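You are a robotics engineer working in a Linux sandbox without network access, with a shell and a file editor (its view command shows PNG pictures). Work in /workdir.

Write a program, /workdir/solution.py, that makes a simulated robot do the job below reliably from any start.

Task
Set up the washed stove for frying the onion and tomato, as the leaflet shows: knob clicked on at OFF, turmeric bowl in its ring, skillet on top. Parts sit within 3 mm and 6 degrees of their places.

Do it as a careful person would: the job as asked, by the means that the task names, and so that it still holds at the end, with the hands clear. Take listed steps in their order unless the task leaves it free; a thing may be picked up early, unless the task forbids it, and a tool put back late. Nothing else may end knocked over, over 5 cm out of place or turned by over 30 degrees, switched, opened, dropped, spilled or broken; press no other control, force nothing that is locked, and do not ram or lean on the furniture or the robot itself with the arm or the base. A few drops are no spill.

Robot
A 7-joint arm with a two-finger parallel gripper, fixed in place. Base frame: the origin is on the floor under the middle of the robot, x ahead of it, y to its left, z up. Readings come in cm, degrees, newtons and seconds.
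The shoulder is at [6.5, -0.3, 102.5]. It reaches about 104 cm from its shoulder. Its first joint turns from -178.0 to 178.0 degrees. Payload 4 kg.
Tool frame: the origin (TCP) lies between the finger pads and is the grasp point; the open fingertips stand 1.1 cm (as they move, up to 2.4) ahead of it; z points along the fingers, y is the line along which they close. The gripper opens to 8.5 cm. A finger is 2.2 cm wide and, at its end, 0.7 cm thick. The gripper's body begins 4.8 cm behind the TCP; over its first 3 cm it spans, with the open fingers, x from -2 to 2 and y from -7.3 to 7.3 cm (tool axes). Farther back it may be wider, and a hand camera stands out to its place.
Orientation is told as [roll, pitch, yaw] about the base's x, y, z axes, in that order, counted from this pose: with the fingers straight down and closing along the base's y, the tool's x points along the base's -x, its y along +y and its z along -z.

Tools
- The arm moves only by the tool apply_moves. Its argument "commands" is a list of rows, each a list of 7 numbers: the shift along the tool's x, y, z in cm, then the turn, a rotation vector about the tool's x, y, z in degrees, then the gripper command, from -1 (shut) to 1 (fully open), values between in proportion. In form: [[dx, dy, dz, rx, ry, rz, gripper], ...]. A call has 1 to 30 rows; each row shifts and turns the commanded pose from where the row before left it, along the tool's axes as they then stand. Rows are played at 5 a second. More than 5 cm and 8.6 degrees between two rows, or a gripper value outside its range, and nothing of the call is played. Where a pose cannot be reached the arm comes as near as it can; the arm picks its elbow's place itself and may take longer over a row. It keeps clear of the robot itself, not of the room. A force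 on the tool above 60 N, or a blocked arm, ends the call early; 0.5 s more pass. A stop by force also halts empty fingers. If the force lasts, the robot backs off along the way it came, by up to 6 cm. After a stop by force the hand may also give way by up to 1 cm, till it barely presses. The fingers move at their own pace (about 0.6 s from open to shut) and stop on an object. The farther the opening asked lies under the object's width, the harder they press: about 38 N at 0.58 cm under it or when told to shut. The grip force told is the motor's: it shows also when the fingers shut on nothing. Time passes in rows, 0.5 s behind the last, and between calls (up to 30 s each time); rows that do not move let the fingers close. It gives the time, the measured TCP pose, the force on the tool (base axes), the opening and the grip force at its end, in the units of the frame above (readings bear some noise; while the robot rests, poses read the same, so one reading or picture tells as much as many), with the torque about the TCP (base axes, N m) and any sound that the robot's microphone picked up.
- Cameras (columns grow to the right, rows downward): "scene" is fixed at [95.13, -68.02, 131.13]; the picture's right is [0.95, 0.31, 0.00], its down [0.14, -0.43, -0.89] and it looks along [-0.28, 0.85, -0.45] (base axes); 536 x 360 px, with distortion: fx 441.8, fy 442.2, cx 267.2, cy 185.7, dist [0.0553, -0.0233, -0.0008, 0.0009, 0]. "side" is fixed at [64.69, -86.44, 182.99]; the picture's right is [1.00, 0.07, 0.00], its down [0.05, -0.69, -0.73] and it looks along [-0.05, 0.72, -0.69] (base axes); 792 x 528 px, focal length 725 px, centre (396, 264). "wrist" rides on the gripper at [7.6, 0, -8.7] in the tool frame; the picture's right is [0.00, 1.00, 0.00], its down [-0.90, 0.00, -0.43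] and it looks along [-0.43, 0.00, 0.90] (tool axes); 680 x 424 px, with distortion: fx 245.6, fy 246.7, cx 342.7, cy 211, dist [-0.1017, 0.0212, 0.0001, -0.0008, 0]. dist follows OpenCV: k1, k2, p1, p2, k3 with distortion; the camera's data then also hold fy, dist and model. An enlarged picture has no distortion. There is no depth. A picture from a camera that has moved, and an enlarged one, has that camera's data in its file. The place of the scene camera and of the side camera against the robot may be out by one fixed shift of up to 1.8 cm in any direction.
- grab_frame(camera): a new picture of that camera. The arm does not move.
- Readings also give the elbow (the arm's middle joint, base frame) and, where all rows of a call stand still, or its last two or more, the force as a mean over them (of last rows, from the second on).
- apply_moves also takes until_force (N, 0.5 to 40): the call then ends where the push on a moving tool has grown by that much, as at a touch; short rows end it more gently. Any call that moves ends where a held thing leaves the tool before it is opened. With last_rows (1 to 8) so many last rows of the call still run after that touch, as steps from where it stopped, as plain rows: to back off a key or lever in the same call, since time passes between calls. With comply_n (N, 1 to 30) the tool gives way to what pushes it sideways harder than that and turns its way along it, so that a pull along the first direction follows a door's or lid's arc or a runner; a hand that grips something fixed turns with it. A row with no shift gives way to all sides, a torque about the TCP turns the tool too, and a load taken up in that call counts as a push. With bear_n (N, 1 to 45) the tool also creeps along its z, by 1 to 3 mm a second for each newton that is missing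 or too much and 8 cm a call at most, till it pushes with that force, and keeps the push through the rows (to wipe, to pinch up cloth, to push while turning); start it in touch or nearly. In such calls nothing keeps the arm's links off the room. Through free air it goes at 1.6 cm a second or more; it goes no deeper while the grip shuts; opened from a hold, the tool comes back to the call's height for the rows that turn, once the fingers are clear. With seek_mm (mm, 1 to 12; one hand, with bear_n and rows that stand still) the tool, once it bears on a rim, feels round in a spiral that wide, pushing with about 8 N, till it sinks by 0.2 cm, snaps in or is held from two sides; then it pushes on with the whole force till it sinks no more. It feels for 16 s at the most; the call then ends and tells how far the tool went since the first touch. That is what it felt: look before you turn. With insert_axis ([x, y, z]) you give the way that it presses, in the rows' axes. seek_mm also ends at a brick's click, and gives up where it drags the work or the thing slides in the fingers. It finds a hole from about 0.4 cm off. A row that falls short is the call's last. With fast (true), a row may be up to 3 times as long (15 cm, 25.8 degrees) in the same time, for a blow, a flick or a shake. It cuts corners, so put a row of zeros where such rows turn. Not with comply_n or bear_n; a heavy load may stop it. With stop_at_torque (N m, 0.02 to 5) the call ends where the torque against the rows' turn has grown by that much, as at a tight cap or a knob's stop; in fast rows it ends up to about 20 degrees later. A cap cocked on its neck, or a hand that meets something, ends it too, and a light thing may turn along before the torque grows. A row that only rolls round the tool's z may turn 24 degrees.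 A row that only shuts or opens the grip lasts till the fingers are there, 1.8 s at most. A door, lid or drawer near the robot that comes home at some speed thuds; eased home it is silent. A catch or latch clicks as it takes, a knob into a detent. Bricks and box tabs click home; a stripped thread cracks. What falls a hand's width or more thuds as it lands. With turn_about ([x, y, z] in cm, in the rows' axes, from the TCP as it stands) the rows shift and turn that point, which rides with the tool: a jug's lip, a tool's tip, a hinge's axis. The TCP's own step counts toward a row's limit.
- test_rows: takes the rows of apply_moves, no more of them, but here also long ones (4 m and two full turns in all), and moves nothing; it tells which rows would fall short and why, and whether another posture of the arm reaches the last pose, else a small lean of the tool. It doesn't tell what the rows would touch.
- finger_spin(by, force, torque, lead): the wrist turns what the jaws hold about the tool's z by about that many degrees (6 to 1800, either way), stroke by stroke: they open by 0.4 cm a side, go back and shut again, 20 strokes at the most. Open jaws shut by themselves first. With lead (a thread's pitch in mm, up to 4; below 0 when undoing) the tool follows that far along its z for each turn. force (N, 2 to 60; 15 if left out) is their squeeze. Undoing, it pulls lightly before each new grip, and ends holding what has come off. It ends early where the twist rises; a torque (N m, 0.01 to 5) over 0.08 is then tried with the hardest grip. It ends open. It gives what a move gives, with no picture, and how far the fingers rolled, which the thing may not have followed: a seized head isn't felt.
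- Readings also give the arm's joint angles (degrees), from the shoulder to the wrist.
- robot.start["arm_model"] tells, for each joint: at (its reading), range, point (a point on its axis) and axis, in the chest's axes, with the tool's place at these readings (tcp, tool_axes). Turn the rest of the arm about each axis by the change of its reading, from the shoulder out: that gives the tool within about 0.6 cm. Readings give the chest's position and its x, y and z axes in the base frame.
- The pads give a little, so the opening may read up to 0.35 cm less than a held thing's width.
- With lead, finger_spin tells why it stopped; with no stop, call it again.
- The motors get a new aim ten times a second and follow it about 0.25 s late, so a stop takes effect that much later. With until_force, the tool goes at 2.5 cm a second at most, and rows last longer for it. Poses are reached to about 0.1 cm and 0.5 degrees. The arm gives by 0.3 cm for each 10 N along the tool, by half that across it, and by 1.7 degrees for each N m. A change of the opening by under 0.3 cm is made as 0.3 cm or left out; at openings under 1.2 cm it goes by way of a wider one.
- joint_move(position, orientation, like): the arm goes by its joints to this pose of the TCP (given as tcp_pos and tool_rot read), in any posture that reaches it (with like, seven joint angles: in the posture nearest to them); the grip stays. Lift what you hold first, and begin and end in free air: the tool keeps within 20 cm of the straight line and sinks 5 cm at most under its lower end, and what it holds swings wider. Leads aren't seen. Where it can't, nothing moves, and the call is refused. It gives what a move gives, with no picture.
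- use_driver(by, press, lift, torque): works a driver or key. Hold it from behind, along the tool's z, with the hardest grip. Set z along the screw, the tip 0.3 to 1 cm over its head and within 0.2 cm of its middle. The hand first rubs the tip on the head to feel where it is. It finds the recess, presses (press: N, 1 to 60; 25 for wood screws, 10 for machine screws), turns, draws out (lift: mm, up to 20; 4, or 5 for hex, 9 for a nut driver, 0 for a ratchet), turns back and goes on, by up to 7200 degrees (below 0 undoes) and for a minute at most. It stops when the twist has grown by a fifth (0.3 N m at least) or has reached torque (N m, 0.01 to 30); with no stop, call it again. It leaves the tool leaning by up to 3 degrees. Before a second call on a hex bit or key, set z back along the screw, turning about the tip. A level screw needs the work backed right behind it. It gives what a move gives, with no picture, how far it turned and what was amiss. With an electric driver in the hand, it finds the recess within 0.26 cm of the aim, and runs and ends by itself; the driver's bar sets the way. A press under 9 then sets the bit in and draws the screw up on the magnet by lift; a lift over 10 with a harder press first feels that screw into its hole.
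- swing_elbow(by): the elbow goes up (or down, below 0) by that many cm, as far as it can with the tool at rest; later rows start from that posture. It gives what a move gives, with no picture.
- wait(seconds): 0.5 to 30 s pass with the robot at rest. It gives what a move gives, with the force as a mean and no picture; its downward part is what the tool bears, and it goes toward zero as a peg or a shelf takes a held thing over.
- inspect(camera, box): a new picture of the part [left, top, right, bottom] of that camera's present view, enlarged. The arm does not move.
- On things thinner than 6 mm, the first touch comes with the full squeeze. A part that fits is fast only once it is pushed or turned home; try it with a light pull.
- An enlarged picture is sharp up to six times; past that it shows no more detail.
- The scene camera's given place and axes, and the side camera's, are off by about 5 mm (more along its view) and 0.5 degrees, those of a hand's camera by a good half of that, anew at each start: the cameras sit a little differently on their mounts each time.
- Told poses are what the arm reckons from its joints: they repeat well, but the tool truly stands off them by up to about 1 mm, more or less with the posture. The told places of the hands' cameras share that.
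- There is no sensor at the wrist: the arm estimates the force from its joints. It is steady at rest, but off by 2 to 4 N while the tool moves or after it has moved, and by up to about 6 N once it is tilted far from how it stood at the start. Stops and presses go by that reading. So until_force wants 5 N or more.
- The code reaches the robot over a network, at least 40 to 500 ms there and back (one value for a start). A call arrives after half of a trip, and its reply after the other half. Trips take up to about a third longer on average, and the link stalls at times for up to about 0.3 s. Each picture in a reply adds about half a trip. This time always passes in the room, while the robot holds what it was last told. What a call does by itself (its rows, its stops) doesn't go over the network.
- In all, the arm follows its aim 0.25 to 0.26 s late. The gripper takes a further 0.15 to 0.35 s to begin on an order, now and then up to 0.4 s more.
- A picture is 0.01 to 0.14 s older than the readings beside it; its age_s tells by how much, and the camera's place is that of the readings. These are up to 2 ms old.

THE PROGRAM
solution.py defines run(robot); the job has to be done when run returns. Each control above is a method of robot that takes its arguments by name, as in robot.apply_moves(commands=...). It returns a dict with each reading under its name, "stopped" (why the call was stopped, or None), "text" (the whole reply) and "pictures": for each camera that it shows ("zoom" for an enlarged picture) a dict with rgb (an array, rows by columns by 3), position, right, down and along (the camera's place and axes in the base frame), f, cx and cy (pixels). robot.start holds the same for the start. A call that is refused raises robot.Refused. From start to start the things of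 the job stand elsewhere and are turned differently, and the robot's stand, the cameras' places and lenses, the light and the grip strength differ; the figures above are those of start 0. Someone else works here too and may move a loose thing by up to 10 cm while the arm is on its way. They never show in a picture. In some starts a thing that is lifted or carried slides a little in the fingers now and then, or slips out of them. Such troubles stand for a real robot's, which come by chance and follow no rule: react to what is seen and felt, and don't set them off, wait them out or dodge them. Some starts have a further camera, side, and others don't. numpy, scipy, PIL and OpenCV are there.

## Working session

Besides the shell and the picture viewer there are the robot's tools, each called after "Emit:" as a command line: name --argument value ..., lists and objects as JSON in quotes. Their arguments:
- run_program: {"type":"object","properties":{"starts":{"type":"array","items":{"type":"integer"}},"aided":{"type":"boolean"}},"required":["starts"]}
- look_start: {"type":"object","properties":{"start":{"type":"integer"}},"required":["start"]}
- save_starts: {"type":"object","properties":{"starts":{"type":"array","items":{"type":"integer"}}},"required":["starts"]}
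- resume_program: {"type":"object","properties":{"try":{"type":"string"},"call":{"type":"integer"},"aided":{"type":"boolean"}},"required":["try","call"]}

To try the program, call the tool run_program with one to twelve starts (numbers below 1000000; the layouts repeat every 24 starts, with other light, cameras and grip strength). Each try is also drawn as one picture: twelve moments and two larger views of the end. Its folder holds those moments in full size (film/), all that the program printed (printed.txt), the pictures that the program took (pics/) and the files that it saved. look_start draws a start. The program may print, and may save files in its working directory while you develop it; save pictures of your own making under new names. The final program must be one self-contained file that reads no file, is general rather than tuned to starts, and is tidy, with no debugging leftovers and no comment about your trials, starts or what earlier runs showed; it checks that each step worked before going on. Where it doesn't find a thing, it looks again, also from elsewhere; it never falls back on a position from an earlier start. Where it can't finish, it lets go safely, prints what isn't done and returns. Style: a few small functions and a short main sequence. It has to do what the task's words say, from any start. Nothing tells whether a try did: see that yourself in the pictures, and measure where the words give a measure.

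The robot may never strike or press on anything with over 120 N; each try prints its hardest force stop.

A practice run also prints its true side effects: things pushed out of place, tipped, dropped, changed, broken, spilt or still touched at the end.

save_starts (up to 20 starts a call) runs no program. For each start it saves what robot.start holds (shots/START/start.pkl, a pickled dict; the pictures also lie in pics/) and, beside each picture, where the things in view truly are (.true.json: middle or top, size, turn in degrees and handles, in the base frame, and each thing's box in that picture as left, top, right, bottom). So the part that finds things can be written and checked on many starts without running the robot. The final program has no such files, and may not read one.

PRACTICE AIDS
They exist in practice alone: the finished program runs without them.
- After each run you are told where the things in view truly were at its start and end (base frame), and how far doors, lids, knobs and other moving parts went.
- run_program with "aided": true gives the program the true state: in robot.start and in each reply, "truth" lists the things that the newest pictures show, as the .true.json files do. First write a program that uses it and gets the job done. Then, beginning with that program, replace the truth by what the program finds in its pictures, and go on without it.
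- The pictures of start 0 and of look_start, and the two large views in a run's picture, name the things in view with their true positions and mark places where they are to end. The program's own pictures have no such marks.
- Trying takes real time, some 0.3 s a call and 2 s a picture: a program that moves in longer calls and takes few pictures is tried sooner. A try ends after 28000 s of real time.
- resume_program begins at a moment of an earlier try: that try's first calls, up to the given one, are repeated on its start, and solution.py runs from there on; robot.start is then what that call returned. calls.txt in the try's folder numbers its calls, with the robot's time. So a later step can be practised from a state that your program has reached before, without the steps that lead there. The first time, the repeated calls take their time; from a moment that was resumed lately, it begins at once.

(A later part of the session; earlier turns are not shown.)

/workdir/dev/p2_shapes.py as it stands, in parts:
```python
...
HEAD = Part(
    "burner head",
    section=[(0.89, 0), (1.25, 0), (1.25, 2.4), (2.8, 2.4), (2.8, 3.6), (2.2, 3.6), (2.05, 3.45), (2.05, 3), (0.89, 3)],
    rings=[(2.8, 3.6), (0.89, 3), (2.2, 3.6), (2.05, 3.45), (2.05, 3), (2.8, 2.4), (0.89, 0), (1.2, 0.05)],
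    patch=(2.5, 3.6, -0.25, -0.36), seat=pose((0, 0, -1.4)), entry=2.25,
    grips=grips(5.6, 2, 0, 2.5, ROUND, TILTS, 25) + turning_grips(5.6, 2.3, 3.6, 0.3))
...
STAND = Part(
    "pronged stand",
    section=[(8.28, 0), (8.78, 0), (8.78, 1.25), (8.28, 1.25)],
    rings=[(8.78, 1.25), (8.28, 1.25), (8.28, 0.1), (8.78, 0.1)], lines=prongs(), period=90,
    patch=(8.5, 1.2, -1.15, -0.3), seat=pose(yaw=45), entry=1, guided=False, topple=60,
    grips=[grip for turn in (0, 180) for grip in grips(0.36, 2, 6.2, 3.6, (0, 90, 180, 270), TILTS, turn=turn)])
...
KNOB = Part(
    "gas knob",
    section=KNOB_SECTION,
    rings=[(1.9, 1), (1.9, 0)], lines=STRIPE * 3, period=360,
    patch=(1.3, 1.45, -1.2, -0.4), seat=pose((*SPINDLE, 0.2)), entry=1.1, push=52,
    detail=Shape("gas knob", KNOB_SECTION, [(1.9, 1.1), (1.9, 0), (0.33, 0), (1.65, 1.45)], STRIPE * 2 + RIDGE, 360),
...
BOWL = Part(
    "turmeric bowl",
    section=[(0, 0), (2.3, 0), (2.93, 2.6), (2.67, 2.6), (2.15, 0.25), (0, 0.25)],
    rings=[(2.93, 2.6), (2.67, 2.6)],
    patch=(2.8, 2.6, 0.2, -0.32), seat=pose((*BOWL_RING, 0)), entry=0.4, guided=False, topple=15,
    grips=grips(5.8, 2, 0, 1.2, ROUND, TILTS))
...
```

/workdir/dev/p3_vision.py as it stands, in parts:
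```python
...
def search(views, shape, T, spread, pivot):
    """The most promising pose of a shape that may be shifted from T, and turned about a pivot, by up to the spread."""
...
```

```bash
cd /workdir/dev && cat > ends.txt <<'EOF'
144 58.4 30.1 -45 60.1 31.9 60.1 31.9 44.5 27.8 65.2 26.7 -45 55.8 15.9
145 68.0 33.2 -45 69.7 35.0 69.6 35.1 54.0 30.8 74.9 29.9 -44 65.5 19.0
146 54.7 45.4 -44 56.3 47.1 56.3 47.0 40.7 42.8 61.5 42.0 -44 52.2 31.1
147 62.6 41.7 -44 64.3 43.4 64.3 43.5 48.6 39.1 69.5 38.2 -45 60.2 27.4
148 64.8 28.7 -46 66.6 30.4 66.6 30.5 50.8 26.6 71.5 24.9 -48 61.9 14.5
149 54.9 33.7 -45 56.6 35.4 56.5 35.4 41.0 31.3 61.8 30.1 -46 52.3 19.4
150 58.4 37.2 -45 60.1 38.9 60.0 38.9 44.3 34.8 65.0 33.6 -46 55.8 23.0
151 63.5 27.5 -43 65.2 29.3 65.1 29.2 49.6 24.7 70.3 24.3 -43 61.3 13.2
152 66.1 24.2 -44 67.8 26.0 67.7 25.8 52.1 21.6 73.1 20.9 -44 63.8 10.0
153 55.7 27.6 -44 57.4 29.3 57.5 29.3 41.9 25.1 62.5 24.3 -45 53.3 13.4
154 65.5 30.1 -45 67.2 31.8 67.2 31.8 51.6 27.8 72.1 26.7 -46 62.9 15.9
155 56.9 27.6 -45 58.6 29.3 58.6 29.2 43.0 25.4 63.7 24.2 -46 54.2 13.4
156 58.8 31.4 -44 60.5 33.1 60.4 33.2 44.9 29.0 65.6 28.2 -44 56.4 17.1
157 67.3 31.7 -45 69.0 33.3 68.9 33.4 53.3 29.3 74.1 28.1 -45 64.6 17.5
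158 52.2 25.8 -36 53.7 27.7 53.6 27.8 38.8 21.3 59.3 23.4 -37 51.8 11.3
159 59.3 23.2 -45 60.9 24.9 60.9 24.9 45.2 20.9 66.1 20.0 -45 56.7 9.0
160 61.6 31.6 -45 63.3 33.4 63.3 33.4 47.7 29.3 68.3 28.2 -45 59.0 17.4
161 59.5 24.1 -44 61.1 25.9 61.0 25.9 45.6 21.4 66.2 20.8 -44 57.2 9.9
162 55.1 37.3 -39 56.6 39.2 56.5 39.2 41.4 33.5 62.1 34.7 -39 53.9 22.9
163 62.7 22.5 -42 64.4 24.3 64.3 24.4 48.8 19.6 69.6 19.4 -42 60.8 8.2
164 57.9 36.2 -46 59.6 37.9 59.5 38.0 43.8 33.9 64.5 32.6 -46 55.1 22.0
165 58.3 31.6 -45 60.0 33.4 60.1 33.3 44.3 29.4 65.0 28.2 -45 55.7 17.4
166 57.1 44.8 -43 58.7 46.6 58.7 46.4 43.2 41.9 63.9 41.5 -43 55.1 30.5
167 65.5 23.1 -45 67.2 24.7 67.1 24.8 51.4 20.7 72.2 19.7 -45 62.9 8.9
168 58.4 30.1 -45 60.1 31.8 60.0 31.9 44.4 27.7 65.1 26.7 -45 55.8 15.9
169 68.1 33.2 -45 69.7 34.9 69.7 35.0 54.0 30.7 74.9 29.7 -45 65.5 19.0
170 54.7 45.4 -44 56.4 47.1 56.4 47.1 40.8 42.8 61.4 42.0 -45 52.3 31.1
171 62.6 41.7 -44 64.3 43.4 64.2 43.4 48.7 39.1 69.6 38.4 -44 60.2 27.4
172 64.8 28.7 -46 66.5 30.4 66.5 30.4 50.8 26.6 71.4 25.0 -47 61.9 14.5
173 54.9 33.7 -45 56.6 35.3 56.5 35.5 40.9 31.4 61.6 30.3 -45 52.3 19.5
174 58.4 37.2 -45 60.1 38.9 60.1 38.8 44.4 34.9 65.1 33.8 -45 55.8 23.0
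175 63.5 27.5 -43 65.1 29.2 65.0 29.3 49.5 24.6 70.3 24.1 -43 61.3 13.2
176 66.1 24.2 -44 67.8 26.0 67.8 26.1 52.3 21.8 73.0 21.1 -44 63.8 10.0
177 55.7 27.6 -44 57.4 29.3 57.4 29.2 41.8 25.1 62.4 24.2 -45 53.3 13.4
178 65.5 30.1 -45 67.2 31.8 67.2 31.8 51.5 27.8 72.3 26.7 -46 62.9 15.9
179 56.9 27.6 -45 58.5 29.3 58.5 29.4 42.8 25.2 63.7 24.0 -45 54.2 13.4
180 59.0 31.6 -44 60.7 33.3 60.9 33.3 45.2 29.1 66.1 28.3 -45 56.6 17.3
181 67.3 31.7 -45 69.0 33.4 69.1 33.5 53.4 29.4 73.9 28.3 -46 64.6 17.5
182 52.2 25.8 -36 53.6 27.7 53.5 27.8 38.6 21.2 59.3 23.4 -37 51.8 11.3
183 59.3 23.2 -45 61.0 24.9 61.0 24.8 45.4 20.9 66.0 19.7 -45 56.7 9.0
184 61.6 31.6 -45 63.3 33.4 63.2 33.4 47.6 29.2 68.5 28.2 -45 59.0 17.4
185 59.5 24.1 -44 61.2 25.8 61.1 26.0 45.6 21.5 66.3 20.9 -44 57.2 9.9
186 55.1 37.3 -39 56.6 39.2 56.6 39.3 41.5 33.6 62.2 34.5 -39 53.9 22.9
187 62.7 22.5 -42 64.4 24.3 64.4 24.2 49.1 19.5 69.8 19.5 -42 60.8 8.2
188 57.9 36.2 -46 59.6 37.9 59.6 37.8 43.9 34.1 64.6 32.7 -46 55.1 22.0
189 58.3 31.6 -45 60.1 33.3 60.1 33.3 44.5 29.4 65.3 28.2 -45 55.7 17.4
190 57.1 44.8 -43 58.7 46.5 58.8 46.6 43.2 41.8 63.9 41.4 -44 55.1 30.5
191 65.5 23.1 -45 67.1 24.8 67.1 24.9 51.3 20.7 72.1 19.5 -46 62.9 8.9
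EOF
cat > t35.py <<'EOF'
import numpy as np,glob,re
np.set_printoptions(suppress=True,precision=2,linewidth=150)
D=np.loadtxt('ends.txt'); E=[];EST=[]
for r in D:
    n=int(r[0]); a=np.radians(r[3]); R=np.array([[np.cos(a),-np.sin(a)],[np.sin(a),np.cos(a)]]); O=r[1:3]+R@(0,2.4)
    f=lambda q,t=(0,0):10*(R.T@(q-O)-t)
    b=np.radians(r[12]); e=np.r_[f(r[4:6]),f(r[6:8]),f(r[8:10],(-8.2,-13.95)),f(r[10:12]-7.25*np.array([np.cos(b),np.sin(b)])),f(r[13:15],(8.2,-14.3))]; E.append(e)
    g=glob.glob(f'/workdir/runs/03[79]_start{n}/log.txt')
    if g:
        est={}
        for l in open(g[0]):
            if re.match('[A-Z]{3}',l): k=l.split(' t=')[0]
            if ' seated ' in l: est[k]=[10*float(x) for x in re.search(r'\[(.*?)\]',l).group(1).split()][:2]
        EST.append(np.r_[est['BURNER HEAD'],est['PRONGED STAND'],est['TURMERIC BOWL'],est['SKILLET'],est['GAS KNOB']])
E=np.array(E);EST=np.array(EST)
print('          head        stand       bowl        skillet     knob')
print('true mean',E.mean(0),'\ntrue sd  ',E.std(0)); print('est mean ',EST.mean(0),'\nest sd   ',EST.std(0)); d=EST-E[:len(EST)]; print('est-true ',d.mean(0),'\nsd       ',d.std(0))
print(E[D[:,0]==180])
EOF
python3 t35.py
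```

```text
          head        stand       bowl        skillet     knob
true mean [-0.03  0.07 -0.39  0.03 -0.32  0.15 -0.33 -0.24 -0.05 -0.02] 
true sd   [0.5  0.48 0.93 0.75 0.61 1.1  0.95 1.07 0.43 0.51]
est mean  [-0.09 -0.01 -0.52  0.27 -0.48 -0.21 -0.47 -0.25  0.46 -0.49] 
est sd    [0.33 0.34 0.64 0.98 0.41 0.7  0.77 0.84 0.14 0.14]
est-true  [-0.02 -0.18 -0.09  0.38 -0.09 -0.32 -0.05  0.06  0.49 -0.46] 
sd        [0.45 0.54 0.69 0.9  0.48 0.48 0.48 0.44 0.5  0.55]
[[ 0.42  0.04  1.86  1.43  0.1   1.65  1.51  2.85  0.07 -0.54]]
```

```bash
cd /workdir; cmp solution.py dev/sol_040.py && echo same; wc -l solution.py; python3 -m py_compile solution.py && echo compiles; grep -nE "open\(|truth|pickle|imwrite|np\.save|start ?[0-9]|TODO|debug" solution.py; ls runs | tail -30
```

```text
same
1323 solution.py
compiles
039_start164
039_start165
039_start166
039_start167
040_start156
041_start168
041_start169
041_start170
041_start171
041_start172
041_start173
041_start174
041_start175
041_start176
041_start177
041_start178
041_start179
042_start180
042_start181
042_start182
042_start183
042_start184
042_start185
042_start186
042_start187
042_start188
042_start189
042_start190
042_start191
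043_start180
```

```bash
cd /workdir; sed -n 1,420p solution.py
```

```text
"""Set the washed stove up as its leaflet shows.

Order: drip ring, burner head, flame ring, flame spreader, pronged stand, knob, bowl, skillet.
Each part is found with the hand camera by fitting its edges, gripped, measured again in the
fingers, put on its seat and checked there.  Lengths are in cm, angles in degrees, and a pose
is a 4 x 4 matrix in the base frame.
"""
from dataclasses import dataclass, field, replace

import cv2
import numpy as np
from scipy.optimize import least_squares
from scipy.signal import fftconvolve
from scipy.spatial.transform import Rotation


# ---------------------------------------------------------------- poses

def pose(at=(0, 0, 0), yaw=0.0, lean=(0, 0)):
    """The pose at a point, leaning by a level rotation vector and then turned by yaw."""
    T = np.eye(4)
    T[:3, :3] = (Rotation.from_rotvec([0, 0, yaw], degrees=True)
                 * Rotation.from_rotvec([*lean, 0], degrees=True)).as_matrix()
    T[:3, 3] = at
    return T


def angles(T):
    """The yaw and lean of a pose."""
    turn = Rotation.from_matrix(T[:3, :3])
    _, _, z, w = turn.as_quat()
    yaw = wrap(np.degrees(2 * np.arctan2(z, w)))
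    rest = Rotation.from_rotvec([0, 0, -yaw], degrees=True) * turn
    return yaw, rest.as_rotvec(degrees=True)[:2]


def leaning(T):
    return np.degrees(np.arccos(np.clip(T[2, 2], -1, 1)))


def wrap(angle, period=360):
    return (angle + period / 2) % period - period / 2


def place(T, points):
    """Points brought to a pose, or to each of a stack of poses."""
    origin = T[:3, 3] if T.ndim == 2 else T[:, None, :3, 3]
    return np.asarray(points, float) @ np.swapaxes(T[..., :3, :3], -1, -2) + origin


def shifted(T, by):
    return pose(by) @ T


def nudge(step):
    """The pose of a step, or of each of some steps: a shift and a rotation vector."""
    step = np.array(step, float)
    T = np.zeros((*step.shape[:-1], 4, 4))
    T[..., :3, :3] = Rotation.from_rotvec(step[..., 3:], degrees=True).as_matrix()
    T[..., :3, 3], T[..., 3, 3] = step[..., :3], 1
    return T


def step_of(T):
    return np.r_[T[:3, 3], Rotation.from_matrix(T[:3, :3]).as_rotvec(degrees=True)]


inv, norm = np.linalg.inv, np.linalg.norm
DOWN = np.diag([1.0, -1, -1, 1])    # fingers down, camera on the +x side


def tool_on(course):
    """The tool's pose for a position, yaw and lean."""
    return pose(course[:3], course[3], course[4:]) @ DOWN


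# ---------------------------------------------------------------- arm

UPPER_ARM, FOREARM = 42.1, 31.4
WRIST = 30.95       # from the wrist's centre to the TCP
REACH = 72.2        # from the shoulder to the wrist's centre, elbow still a little bent
BEND = 109          # of the wrist, a little short of its stop
CLEAR = 97          # the empty hand travels with its TCP this high
OPEN = 8.5
STILL = np.zeros(6)
TOLD_ZERO = np.diag([-1.0, 1, -1])      # the tool's axes when tool_rot reads zero
CAMERA = np.array([[0, -0.903, -0.430, 7.6], [1, 0, 0, 0], [0, -0.430, 0.903, -8.7], [0, 0, 0, 1]])
CAMERA_LEAN = 25.5  # the hand leans this much when its camera looks straight down


def finger_tip(gap):
    """How far the fingertips stand ahead of the TCP at this opening."""
    return np.sqrt(5.75 ** 2 - (gap / 2 - 0.55) ** 2) - 3.3


class Arm:
    """Moves the tool from its measured pose."""

    def __init__(self, robot):
        self.robot, self.grip, self.snapped = robot, 1.0, False
        self.shoulder = np.add(robot.start["chest position"], robot.start["arm_model"]["point"][1])
        self.read(robot.start)

    def read(self, reply):
        self.reply, self.gap, self.joints = reply, reply["finger_gap"], reply["joint angles"]
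        self.snapped |= any(sound in str(reply.get("heard")) for sound in ("snap", "click"))
        self.tool = pose(reply["tcp_pos"])
        self.tool[:3, :3] = Rotation.from_euler("xyz", reply["tool_rot"], degrees=True).as_matrix() @ TOLD_ZERO
        return reply

    def bearing(self, point):
        return np.degrees(np.arctan2(point[..., 1] - self.shoulder[1], point[..., 0] - self.shoulder[0]))

    def stretch(self, T):
        return norm(T[..., :3, 3] - WRIST * T[..., :3, 2] - self.shoulder, axis=-1)

    def twist(self, T):
        """How far the hand is turned from its middle position, camera outward."""
        turn = np.arctan2(T[..., 1, 0] + T[..., 0, 1], T[..., 0, 0] - T[..., 1, 1])
        return wrap(np.degrees(turn) - self.bearing(T[..., :3, 3] - WRIST * T[..., :3, 2]))

    def wrist_joints(self, tools):
        """The angles of the last three joints at some tool poses, with the elbow up."""
        x, y, z = (tools[:, :3, 3] - WRIST * tools[:, :3, 2] - self.shoulder).T
        span = self.stretch(tools)
        fold = np.arccos(np.clip((FOREARM ** 2 + span ** 2 - UPPER_ARM ** 2) / (2 * FOREARM * span), -1, 1))
        forearm = Rotation.from_euler("ZY", np.c_[np.arctan2(y, x), np.arccos(z / span) + fold])
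        roll, bend, turn = (forearm.inv() * Rotation.from_matrix(tools[:, :3, :3])).as_euler("ZYZ", degrees=True).T
        return -roll, bend, wrap(180 - turn)

    def drawn_in(self, T, strain=0):
        """The pose, shifted level to or from the shoulder by as little as the joints require."""
        out = (place(T, (0, 0, -WRIST)) - self.shoulder) * (1, 1, 0)
        shifts = max(24 - norm(out), 0) - np.arange(0, 40, 0.25)
        tools = nudge(np.outer(shifts, np.r_[out / norm(out), 0, 0, 0])) @ T
        able = (self.stretch(tools) < REACH + strain) & (self.wrist_joints(tools)[1] < BEND + 4 * strain)
        return tools[np.argmax(able)]

    def course(self, T, near=0):
        """Position, yaw and lean of a tool pose; the yaw is counted so that the wrist can follow it."""
        twist = near + wrap(self.twist(T) - near)
        return np.r_[T[:3, 3], self.bearing(place(T, (0, 0, -WRIST))) + twist, angles(T @ DOWN)[1]]

    def rows(self, goals, speed):
        """Rows along straight legs through the goals, easing in and out of each."""
        rows, here, a = [], self.tool, self.course(self.tool, self.joints[4] + self.joints[6])
        for b in map(self.course, goals):
            way = b - a
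            count = int(np.ceil(max(norm(way[:3]) / (speed / 5), (abs(way[3]) + norm(way[4:])) / min(8, speed / 2), 1)))
            pace = np.r_[0.3, 0.7, np.ones(count - 2), 0.7, 0.3] if count > 2 else np.ones(count)
            for q in a + np.outer(np.cumsum(pace) / pace.sum(), way):
                there = self.drawn_in(tool_on(q), strain=0.8)
                step = step_of(inv(here) @ there)
                for share in range(int(max(norm(step[:3]) / 4.9, norm(step[3:]) / 8.4)) + 1, 0, -1):
                    rows.append(step_of(inv(here) @ there) / share)
                    here = here @ nudge(rows[-1])
            a = b
        return rows

    def move(self, *goals, speed=20, touch=None):
        """Go through the goals; False if the arm was stopped or fell short."""
        rows = self.rows(goals, speed) + [STILL]
        guard = {"until_force": touch} if touch else {}
        for i in range(0, len(rows), 30):
            reply = self.play(rows[i:i + 30], **guard)
            if reply["stopped"] or "out of reach" in reply["text"]:
                self.rest()
                return False
        if self.miss(goals[-1]) > 0.3:
            self.rest()
        return self.miss(goals[-1]) < 1.0

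    def travel(self, goal, gap=OPEN):
        """Take the empty hand to the goal over the top of everything, opening it to gap on the way."""
        height = CLEAR + 4 * (max(leaning(self.tool @ DOWN), leaning(goal @ DOWN)) > 50)
        up, over = (self.drawn_in(shifted(T, (0, 0, max(height - T[2, 3], 0)))) for T in (self.tool, goal))
        if self.miss(up) > 1:
            self.move(up, speed=24)
        if abs(self.joints[4]) > 110:
            self.unfold(self.bearing(self.tool[:3, 3]))
        self.grip = 2 * gap / OPEN - 1
        return self.move(over, goal, speed=24)

    def play(self, rows, **options):
        """Play rows of steps with the grip as it is."""
        commands = [[*map(float, row), self.grip] for row in rows]
        return self.read(self.robot.apply_moves(commands=commands, **options))

    def bear_down(self, **options):
        self.play([STILL] * 8, bear_n=10, insert_axis=(-self.tool[2, :3]).tolist(), **options)

    def press(self, force):
        """Push along the fingers, up to this force, till something snaps home; then take the push off."""
        start, depth, step = self.tool, 0, np.array([0, 0, 0.1, 0, 0, 0])
        while not self.snapped and self.reply["ft_force"][2] < force and depth < 5:
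            self.play([step, step, STILL])
            depth += 2 * step[2]
        self.play([step / step[2] * ((inv(start) @ self.tool)[2, 3] - depth) / 5] * 5 + [STILL])

    def unfold(self, bearing):
        """Hold the camera high over the table on this bearing, with the elbow up and the wrist untwisted."""
        goal = pose(self.shoulder, bearing) @ pose((47, 0, 10.5), lean=(0, -CAMERA_LEAN)) @ DOWN
        turn = Rotation.from_matrix(goal[:3, :3] @ TOLD_ZERO).as_euler("xyz", degrees=True)
        self.move(shifted(self.tool, goal[:3, 3] - self.tool[:3, 3]), speed=24)
        try:
            self.read(self.robot.joint_move(position=goal[:3, 3].tolist(), orientation=turn.tolist(),
                                            like=[float(bearing), 10, 0, 95, 0, 50, 0]))
        except self.robot.Refused:
            self.move(goal)

    def miss(self, goal):
        step = step_of(inv(self.tool) @ goal)
        return max(norm(step[:3]), norm(step[3:]) / 5)

    def settle(self, goal):
        """Take out what a move has left of the way to the goal."""
        for _ in range(2):
            if self.miss(goal) > 0.06:
                self.move(goal, speed=5)

    def rest(self):
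        return self.read(self.robot.wait(seconds=0.5))

    def jaws(self, gap):
        self.grip = float(np.clip(2 * gap / OPEN - 1, -1, 1))
        self.play([STILL])


# ---------------------------------------------------------------- shapes

def circle(radius, z, count):
    a = np.linspace(0, 2 * np.pi, count, endpoint=False)
    return np.c_[radius * np.cos(a), radius * np.sin(a), z + 0 * a]


def box_lines(x0, x1, y0, y1, z):
    corners = [(x0, y0, z), (x1, y0, z), (x1, y1, z), (x0, y1, z)]
    return list(zip(corners, corners[1:] + corners[:1]))


def hand_pieces(gap):
    """Points on convex pieces that enclose the hand as its camera sees it, in the tool frame."""
    tip, half = finger_tip(gap), gap / 2
    pieces = [[(1.15, half, tip), (1.15, half + 0.75, tip), (1.15, half + 1.5, tip - 2.5),
               (1.15, half, tip - 4), (1.15, half + 1.5, tip - 4)],
              [(1.4, half + 0.2, tip - 3.6), (1.4, half + 2, tip - 3.6), (2, half + 3.1, tip - 5.6),
               (2, half - 0.6, tip - 5.2), (2, 0.6, -7.8), (2, 5.6 + 0.2 * gap, -7.8)],
              [(2, 0, -4.8), (2, 3.2, -4.8), (3.8, 0, -7.8), (3, 3.8, -7.8)]]
    corners = [np.array([(sx * x, side * y, z) for x, y, z in piece for sx in (1, -1)])
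               for piece in pieces for side in (1, -1)]
    return [np.array([(a + b) / 2 for i, a in enumerate(box) for b in box[i:]]) for box in corners]


def hand_cloud(gap):
    """Points on the whole hand with its camera, and some room round its knuckles, in the tool frame."""
    camera = [(x, y, z) for x, z in ((5, -8), (8, -7.8), (11, -7)) for y in (-4.5, -2, 0, 2, 4.5)]
    knuckle = np.linspace((gap / 2 + 3.7, finger_tip(gap) - 5.4), (7 + 0.1 * gap, -7), 7)
    knuckles = [(x, side * y, z) for side in (1, -1) for y, z in knuckle for x in (-1.8, 0, 1.8)]
    return np.vstack([*hand_pieces(gap), camera, knuckles])


WRIST_CLOUD = np.vstack([circle(4.8 if z > -24 else 5.8, z, 12) for z in np.arange(-11, -37, -2.8)])


@dataclass(eq=False)
class Shape:
    """A thing's edges, about an upright axis through the middle of its foot."""
    name: str
    section: list                   # outline (radius, height) of its round body
    rings: list                     # its round edges: (radius, height[, x, y])
    lines: list = field(default_factory=list)
    period: float = 0               # it looks the same after this turn; 0 if it is round
    patch: tuple = None             # a circle on it (radius, height), and its tint there against the table
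    rod: tuple = None               # a round handle along x: its ends and radius

    def __post_init__(self):
        points, tangents = [], []
        for r, z, *centre in self.rings:
            count = int(np.clip(20 * r, 16, 100))
            points.append(circle(r, z, count) + (*(centre or (0, 0)), 0))
            tangents.append(np.cross((0, 0, 1), circle(1, 0, count)))
        for a, b in np.array(self.lines, float):
            count = int(np.clip(4 * norm(b - a), 3, 30))
            points.append(a + (b - a) * np.linspace(0.1, 0.9, count)[:, None])
            tangents.append(np.tile((b - a) / norm(b - a), (count, 1)))
        self.count = sum(map(len, points))
        normals = [np.zeros((self.count, 3))]
        for normal in np.roll(circle(1, 0, 18), 1, axis=1) if self.rod else ():
            a, b, radius = map(np.array, self.rod)
            points.append(np.linspace(a, b, 40) + radius * normal)
            tangents.append(np.tile((b - a) / norm(b - a), (40, 1)))
            normals.append(np.tile(normal, (40, 1)))
        self.points, self.tangents, self.normals = np.vstack(points), np.vstack(tangents), np.vstack(normals)
        self.radius, self.height = np.max(self.section, axis=0)
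        self.solid = np.zeros((300, 600), np.float32)
        cv2.fillPoly(self.solid, [np.round(np.multiply(self.section, 50)).astype(np.int32)], 1)
        tops = [(r / 50, np.flatnonzero(column)[-1] / 50) for r, column in enumerate(self.solid.T) if column.any()]
        self.cloud = np.vstack([self.points, *(circle(r, z, 300) for r, z in tops[::-8])])
        self.hull = np.vstack([circle(r, z, 12 + int(2 * r)) for r, z in self.section])
        self.solid = cv2.erode(self.solid, np.ones((3, 3)))
        middle = [ring for ring in self.rings if len(ring) == 2]
        self.round = Shape(self.name, self.section, middle) if self.period and middle else self

    def in_sight(self, eye):
        """Which edge points the round body does not hide from an eye; of the rod, those on its outline."""
        rays = eye - self.points
        rays /= norm(rays, axis=1, keepdims=True)
        way = self.points[:, None] + rays[:, None] * np.geomspace(0.12, 5, 24)[:, None]
        hidden = sample(self.solid, 50 * np.stack([norm(way[..., :2], axis=2), way[..., 2]], -1)).max(1) > 0.5
        return ~hidden & (abs((rays * self.normals).sum(1)) < 0.17)


SPINDLE, BOWL_RING, TOP = (8.2, -14.3), (-8.2, -13.95), box_lines(-13, 13, -18.5, 11.5, -0.2)
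STOVE = Shape(
    "stove", [(1.3, 0), (3.4, 0), (3.4, 0.55), (3.1, 0.85), (1.55, 0.85), (1.3, 0.55)],
    [(8.2, 0), (3.4, 0.55), (1.3, 0.55), (7.6, 0), (3.1, 0.85), (1.55, 0.85),
     (2.6, 0, *BOWL_RING), (3.1, 0, *BOWL_RING), (2.2, 0, *SPINDLE)],
    TOP + box_lines(6.9, 9.5, -11.75, -10.65, 0) + box_lines(6.9, 9.5, -17.95, -16.85, 0)
    + box_lines(3.1, 5.7, -14.85, -13.75, 0), 360)
FINGERS = Shape(        # the grey strips on the open fingers, in the tool frame
    "fingers", [(0, 0)], [],
    [((1.1, side * a[0], a[1]), (1.1, side * b[0], b[1])) for side in (1, -1)
     for a, b in box_lines(4.44, 4.97, -2.71, 0.7, 0)] * 4, 360)


# ---------------------------------------------------------------- parts

@dataclass(eq=False)
class Grip:
    tool: np.ndarray    # the tool's pose in the part's frame
    width: float
    opening: float
    cost: float
    final: bool         # good for seating the part, and not only for moving it
    play: float = 0.45  # how far off that width the shut fingers may be


def grips(width, spare, reach, low, headings, tilts, best=90, turn=0, flare=0):
    """Grips with the fingertips down to height low, reach away from the axis on each of the headings.

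    The hand tilts about the closing line (more than best only to move the part), is turned
    against the heading, and leans outward by flare to follow a wall.
    """
    found = []
    for heading in headings:
        for tilt in tilts:
            rise = np.sin(np.radians(tilt))
            tips = (pose(yaw=heading) @ pose((-reach, 0, low), lean=(0, -flare)) @ pose(yaw=turn)
                    @ pose((0.8 * rise, 0, 1.1 * abs(rise)), lean=(0, -tilt)))
            found.append(Grip(tips @ DOWN @ pose((0, 0, -finger_tip(width))), width, min(width + spare, OPEN),
                              (tilt / 15) ** 2, abs(tilt) <= best))
    return found


def turning_grips(width, low, top, low_overturned):
    """Grips across a small part from all round, for turning it up again after a fall."""
    over = pose((0, 0, top), lean=(0, 180))
    from_above = grips(width, 2, 0, low, [0], range(-90, 91, 15), -1)
    from_below = grips(width, 2, 0, low_overturned, [0], range(-75, 76, 15), -1)
    return from_above + [replace(grip, tool=over @ grip.tool) for grip in from_below]


@dataclass(eq=False)
class Part(Shape):
    seat: np.ndarray = None     # its place in the stove's frame
    entry: float = 1            # height over its seat at which it is clear of the stove
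    grips: list = None
    drop: float = -0.3          # height over its seat to which it is lowered, unless it touches first
    push: float = 0             # force that it may take to push it home
    guided: bool = True         # its seat centres it
    topple: float = 180         # how far it may lean after a fall
    detail: Shape = None        # more of its edges, where they are needed to tell which way up it lies

    def __post_init__(self):
        super().__post_init__()
        self.detail, self.middle = self.detail or self, np.array([0, 0, self.height / 2])
        inside = np.argwhere(self.solid) / 50
        z, r = inside[np.linspace(0, len(inside) - 1, 40).astype(int)].T
        self.body = np.c_[r * np.cos(2.4 * np.arange(40)), r * np.sin(2.4 * np.arange(40)), z]
        clouds = {(width, opening): np.vstack([hand_cloud(opening)[::2], hand_pieces(width)[0], hand_pieces(width)[1]])
                  for width, opening in {(grip.width, grip.opening) for grip in self.grips}}
        self.tools = np.array([grip.tool for grip in self.grips])
        self.hands = np.array([place(grip.tool, clouds[grip.width, grip.opening]) for grip in self.grips])


def prongs():
    tops = [[(3.9, side, 5.5), (9.2, side, 5.5)] for side in (-0.18, 0.18)]
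    return [place(pose(yaw=a), top) for a in (0, 90, 180, 270) for top in tops]


ROUND, TILTS = range(0, 360, 15), range(0, 46, 5)
DRIP_RING = Part(
    "drip ring",
    section=[(3.5, 0), (6.45, 0), (7.2, 1.5), (6.9, 1.5), (6.24, 0.12), (3.5, 0.3)],
    rings=[(7.2, 1.5), (3.5, 0.3), (6.24, 0.12), (6.9, 1.5)],
    patch=(5, 0.1, 0.2, -0.37), seat=pose(), entry=0.9, drop=0.25, topple=50,
    grips=[grip for turn in (90, -90) for grip in grips(0.25, 1, 6.38, 0.7, ROUND, [0], turn=turn, flare=32)])
HEAD = Part(
    "burner head",
    section=[(0.89, 0), (1.25, 0), (1.25, 2.4), (2.8, 2.4), (2.8, 3.6), (2.2, 3.6), (2.05, 3.45), (2.05, 3), (0.89, 3)],
    rings=[(2.8, 3.6), (0.89, 3), (2.2, 3.6), (2.05, 3.45), (2.05, 3), (2.8, 2.4), (0.89, 0), (1.2, 0.05)],
    patch=(2.5, 3.6, -0.25, -0.36), seat=pose((0, 0, -1.4)), entry=2.25,
    grips=grips(5.6, 2, 0, 2.5, ROUND, TILTS, 25) + turning_grips(5.6, 2.3, 3.6, 0.3))
FLAME_RING = Part(
    "flame ring",
    section=[(0.86, 0), (1.95, 0), (1.95, 0.5), (2.9, 0.5), (2.9, 1.29), (2.4, 1.48), (1.05, 1.5), (0.86, 1.25)],
    rings=[(2.9, 1.29), (1.05, 1.5), (0.86, 1.25), (2.9, 0.5), (1.95, 0), (0.86, 0)],
    patch=(1.5, 1.5, -0.35, 0.75), seat=pose((0, 0, 1.7)), entry=0.5,
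    grips=grips(5.8, 2, 0, 0.6, ROUND, (0, 5, 10, 15)) + grips(5.8, 2, 0, 0.3, ROUND, TILTS, -1)
    + turning_grips(5.8, 0.3, 1.5, 0.3))
SPREADER = Part(
    "flame spreader",
    section=[(0, 0), (0.8, 0), (0.8, 0.55), (1.5, 0.55), (1.5, 1.36), (0, 1.6)],
    rings=[(1.5, 1.36), (1.5, 0.55), (0.8, 0)],
    patch=(0.9, 1.5, -1.1, -0.4), seat=pose((0, 0, 2.6)), entry=0.5,
    grips=grips(3, 2, 0, 0.7, ROUND, (0, 5, 10, 15)) + grips(3, 2, 0, 0.3, ROUND, TILTS, -1)
    + turning_grips(3, 0.3, 1.6, 0.3))
STAND = Part(
    "pronged stand",
    section=[(8.28, 0), (8.78, 0), (8.78, 1.25), (8.28, 1.25)],
```

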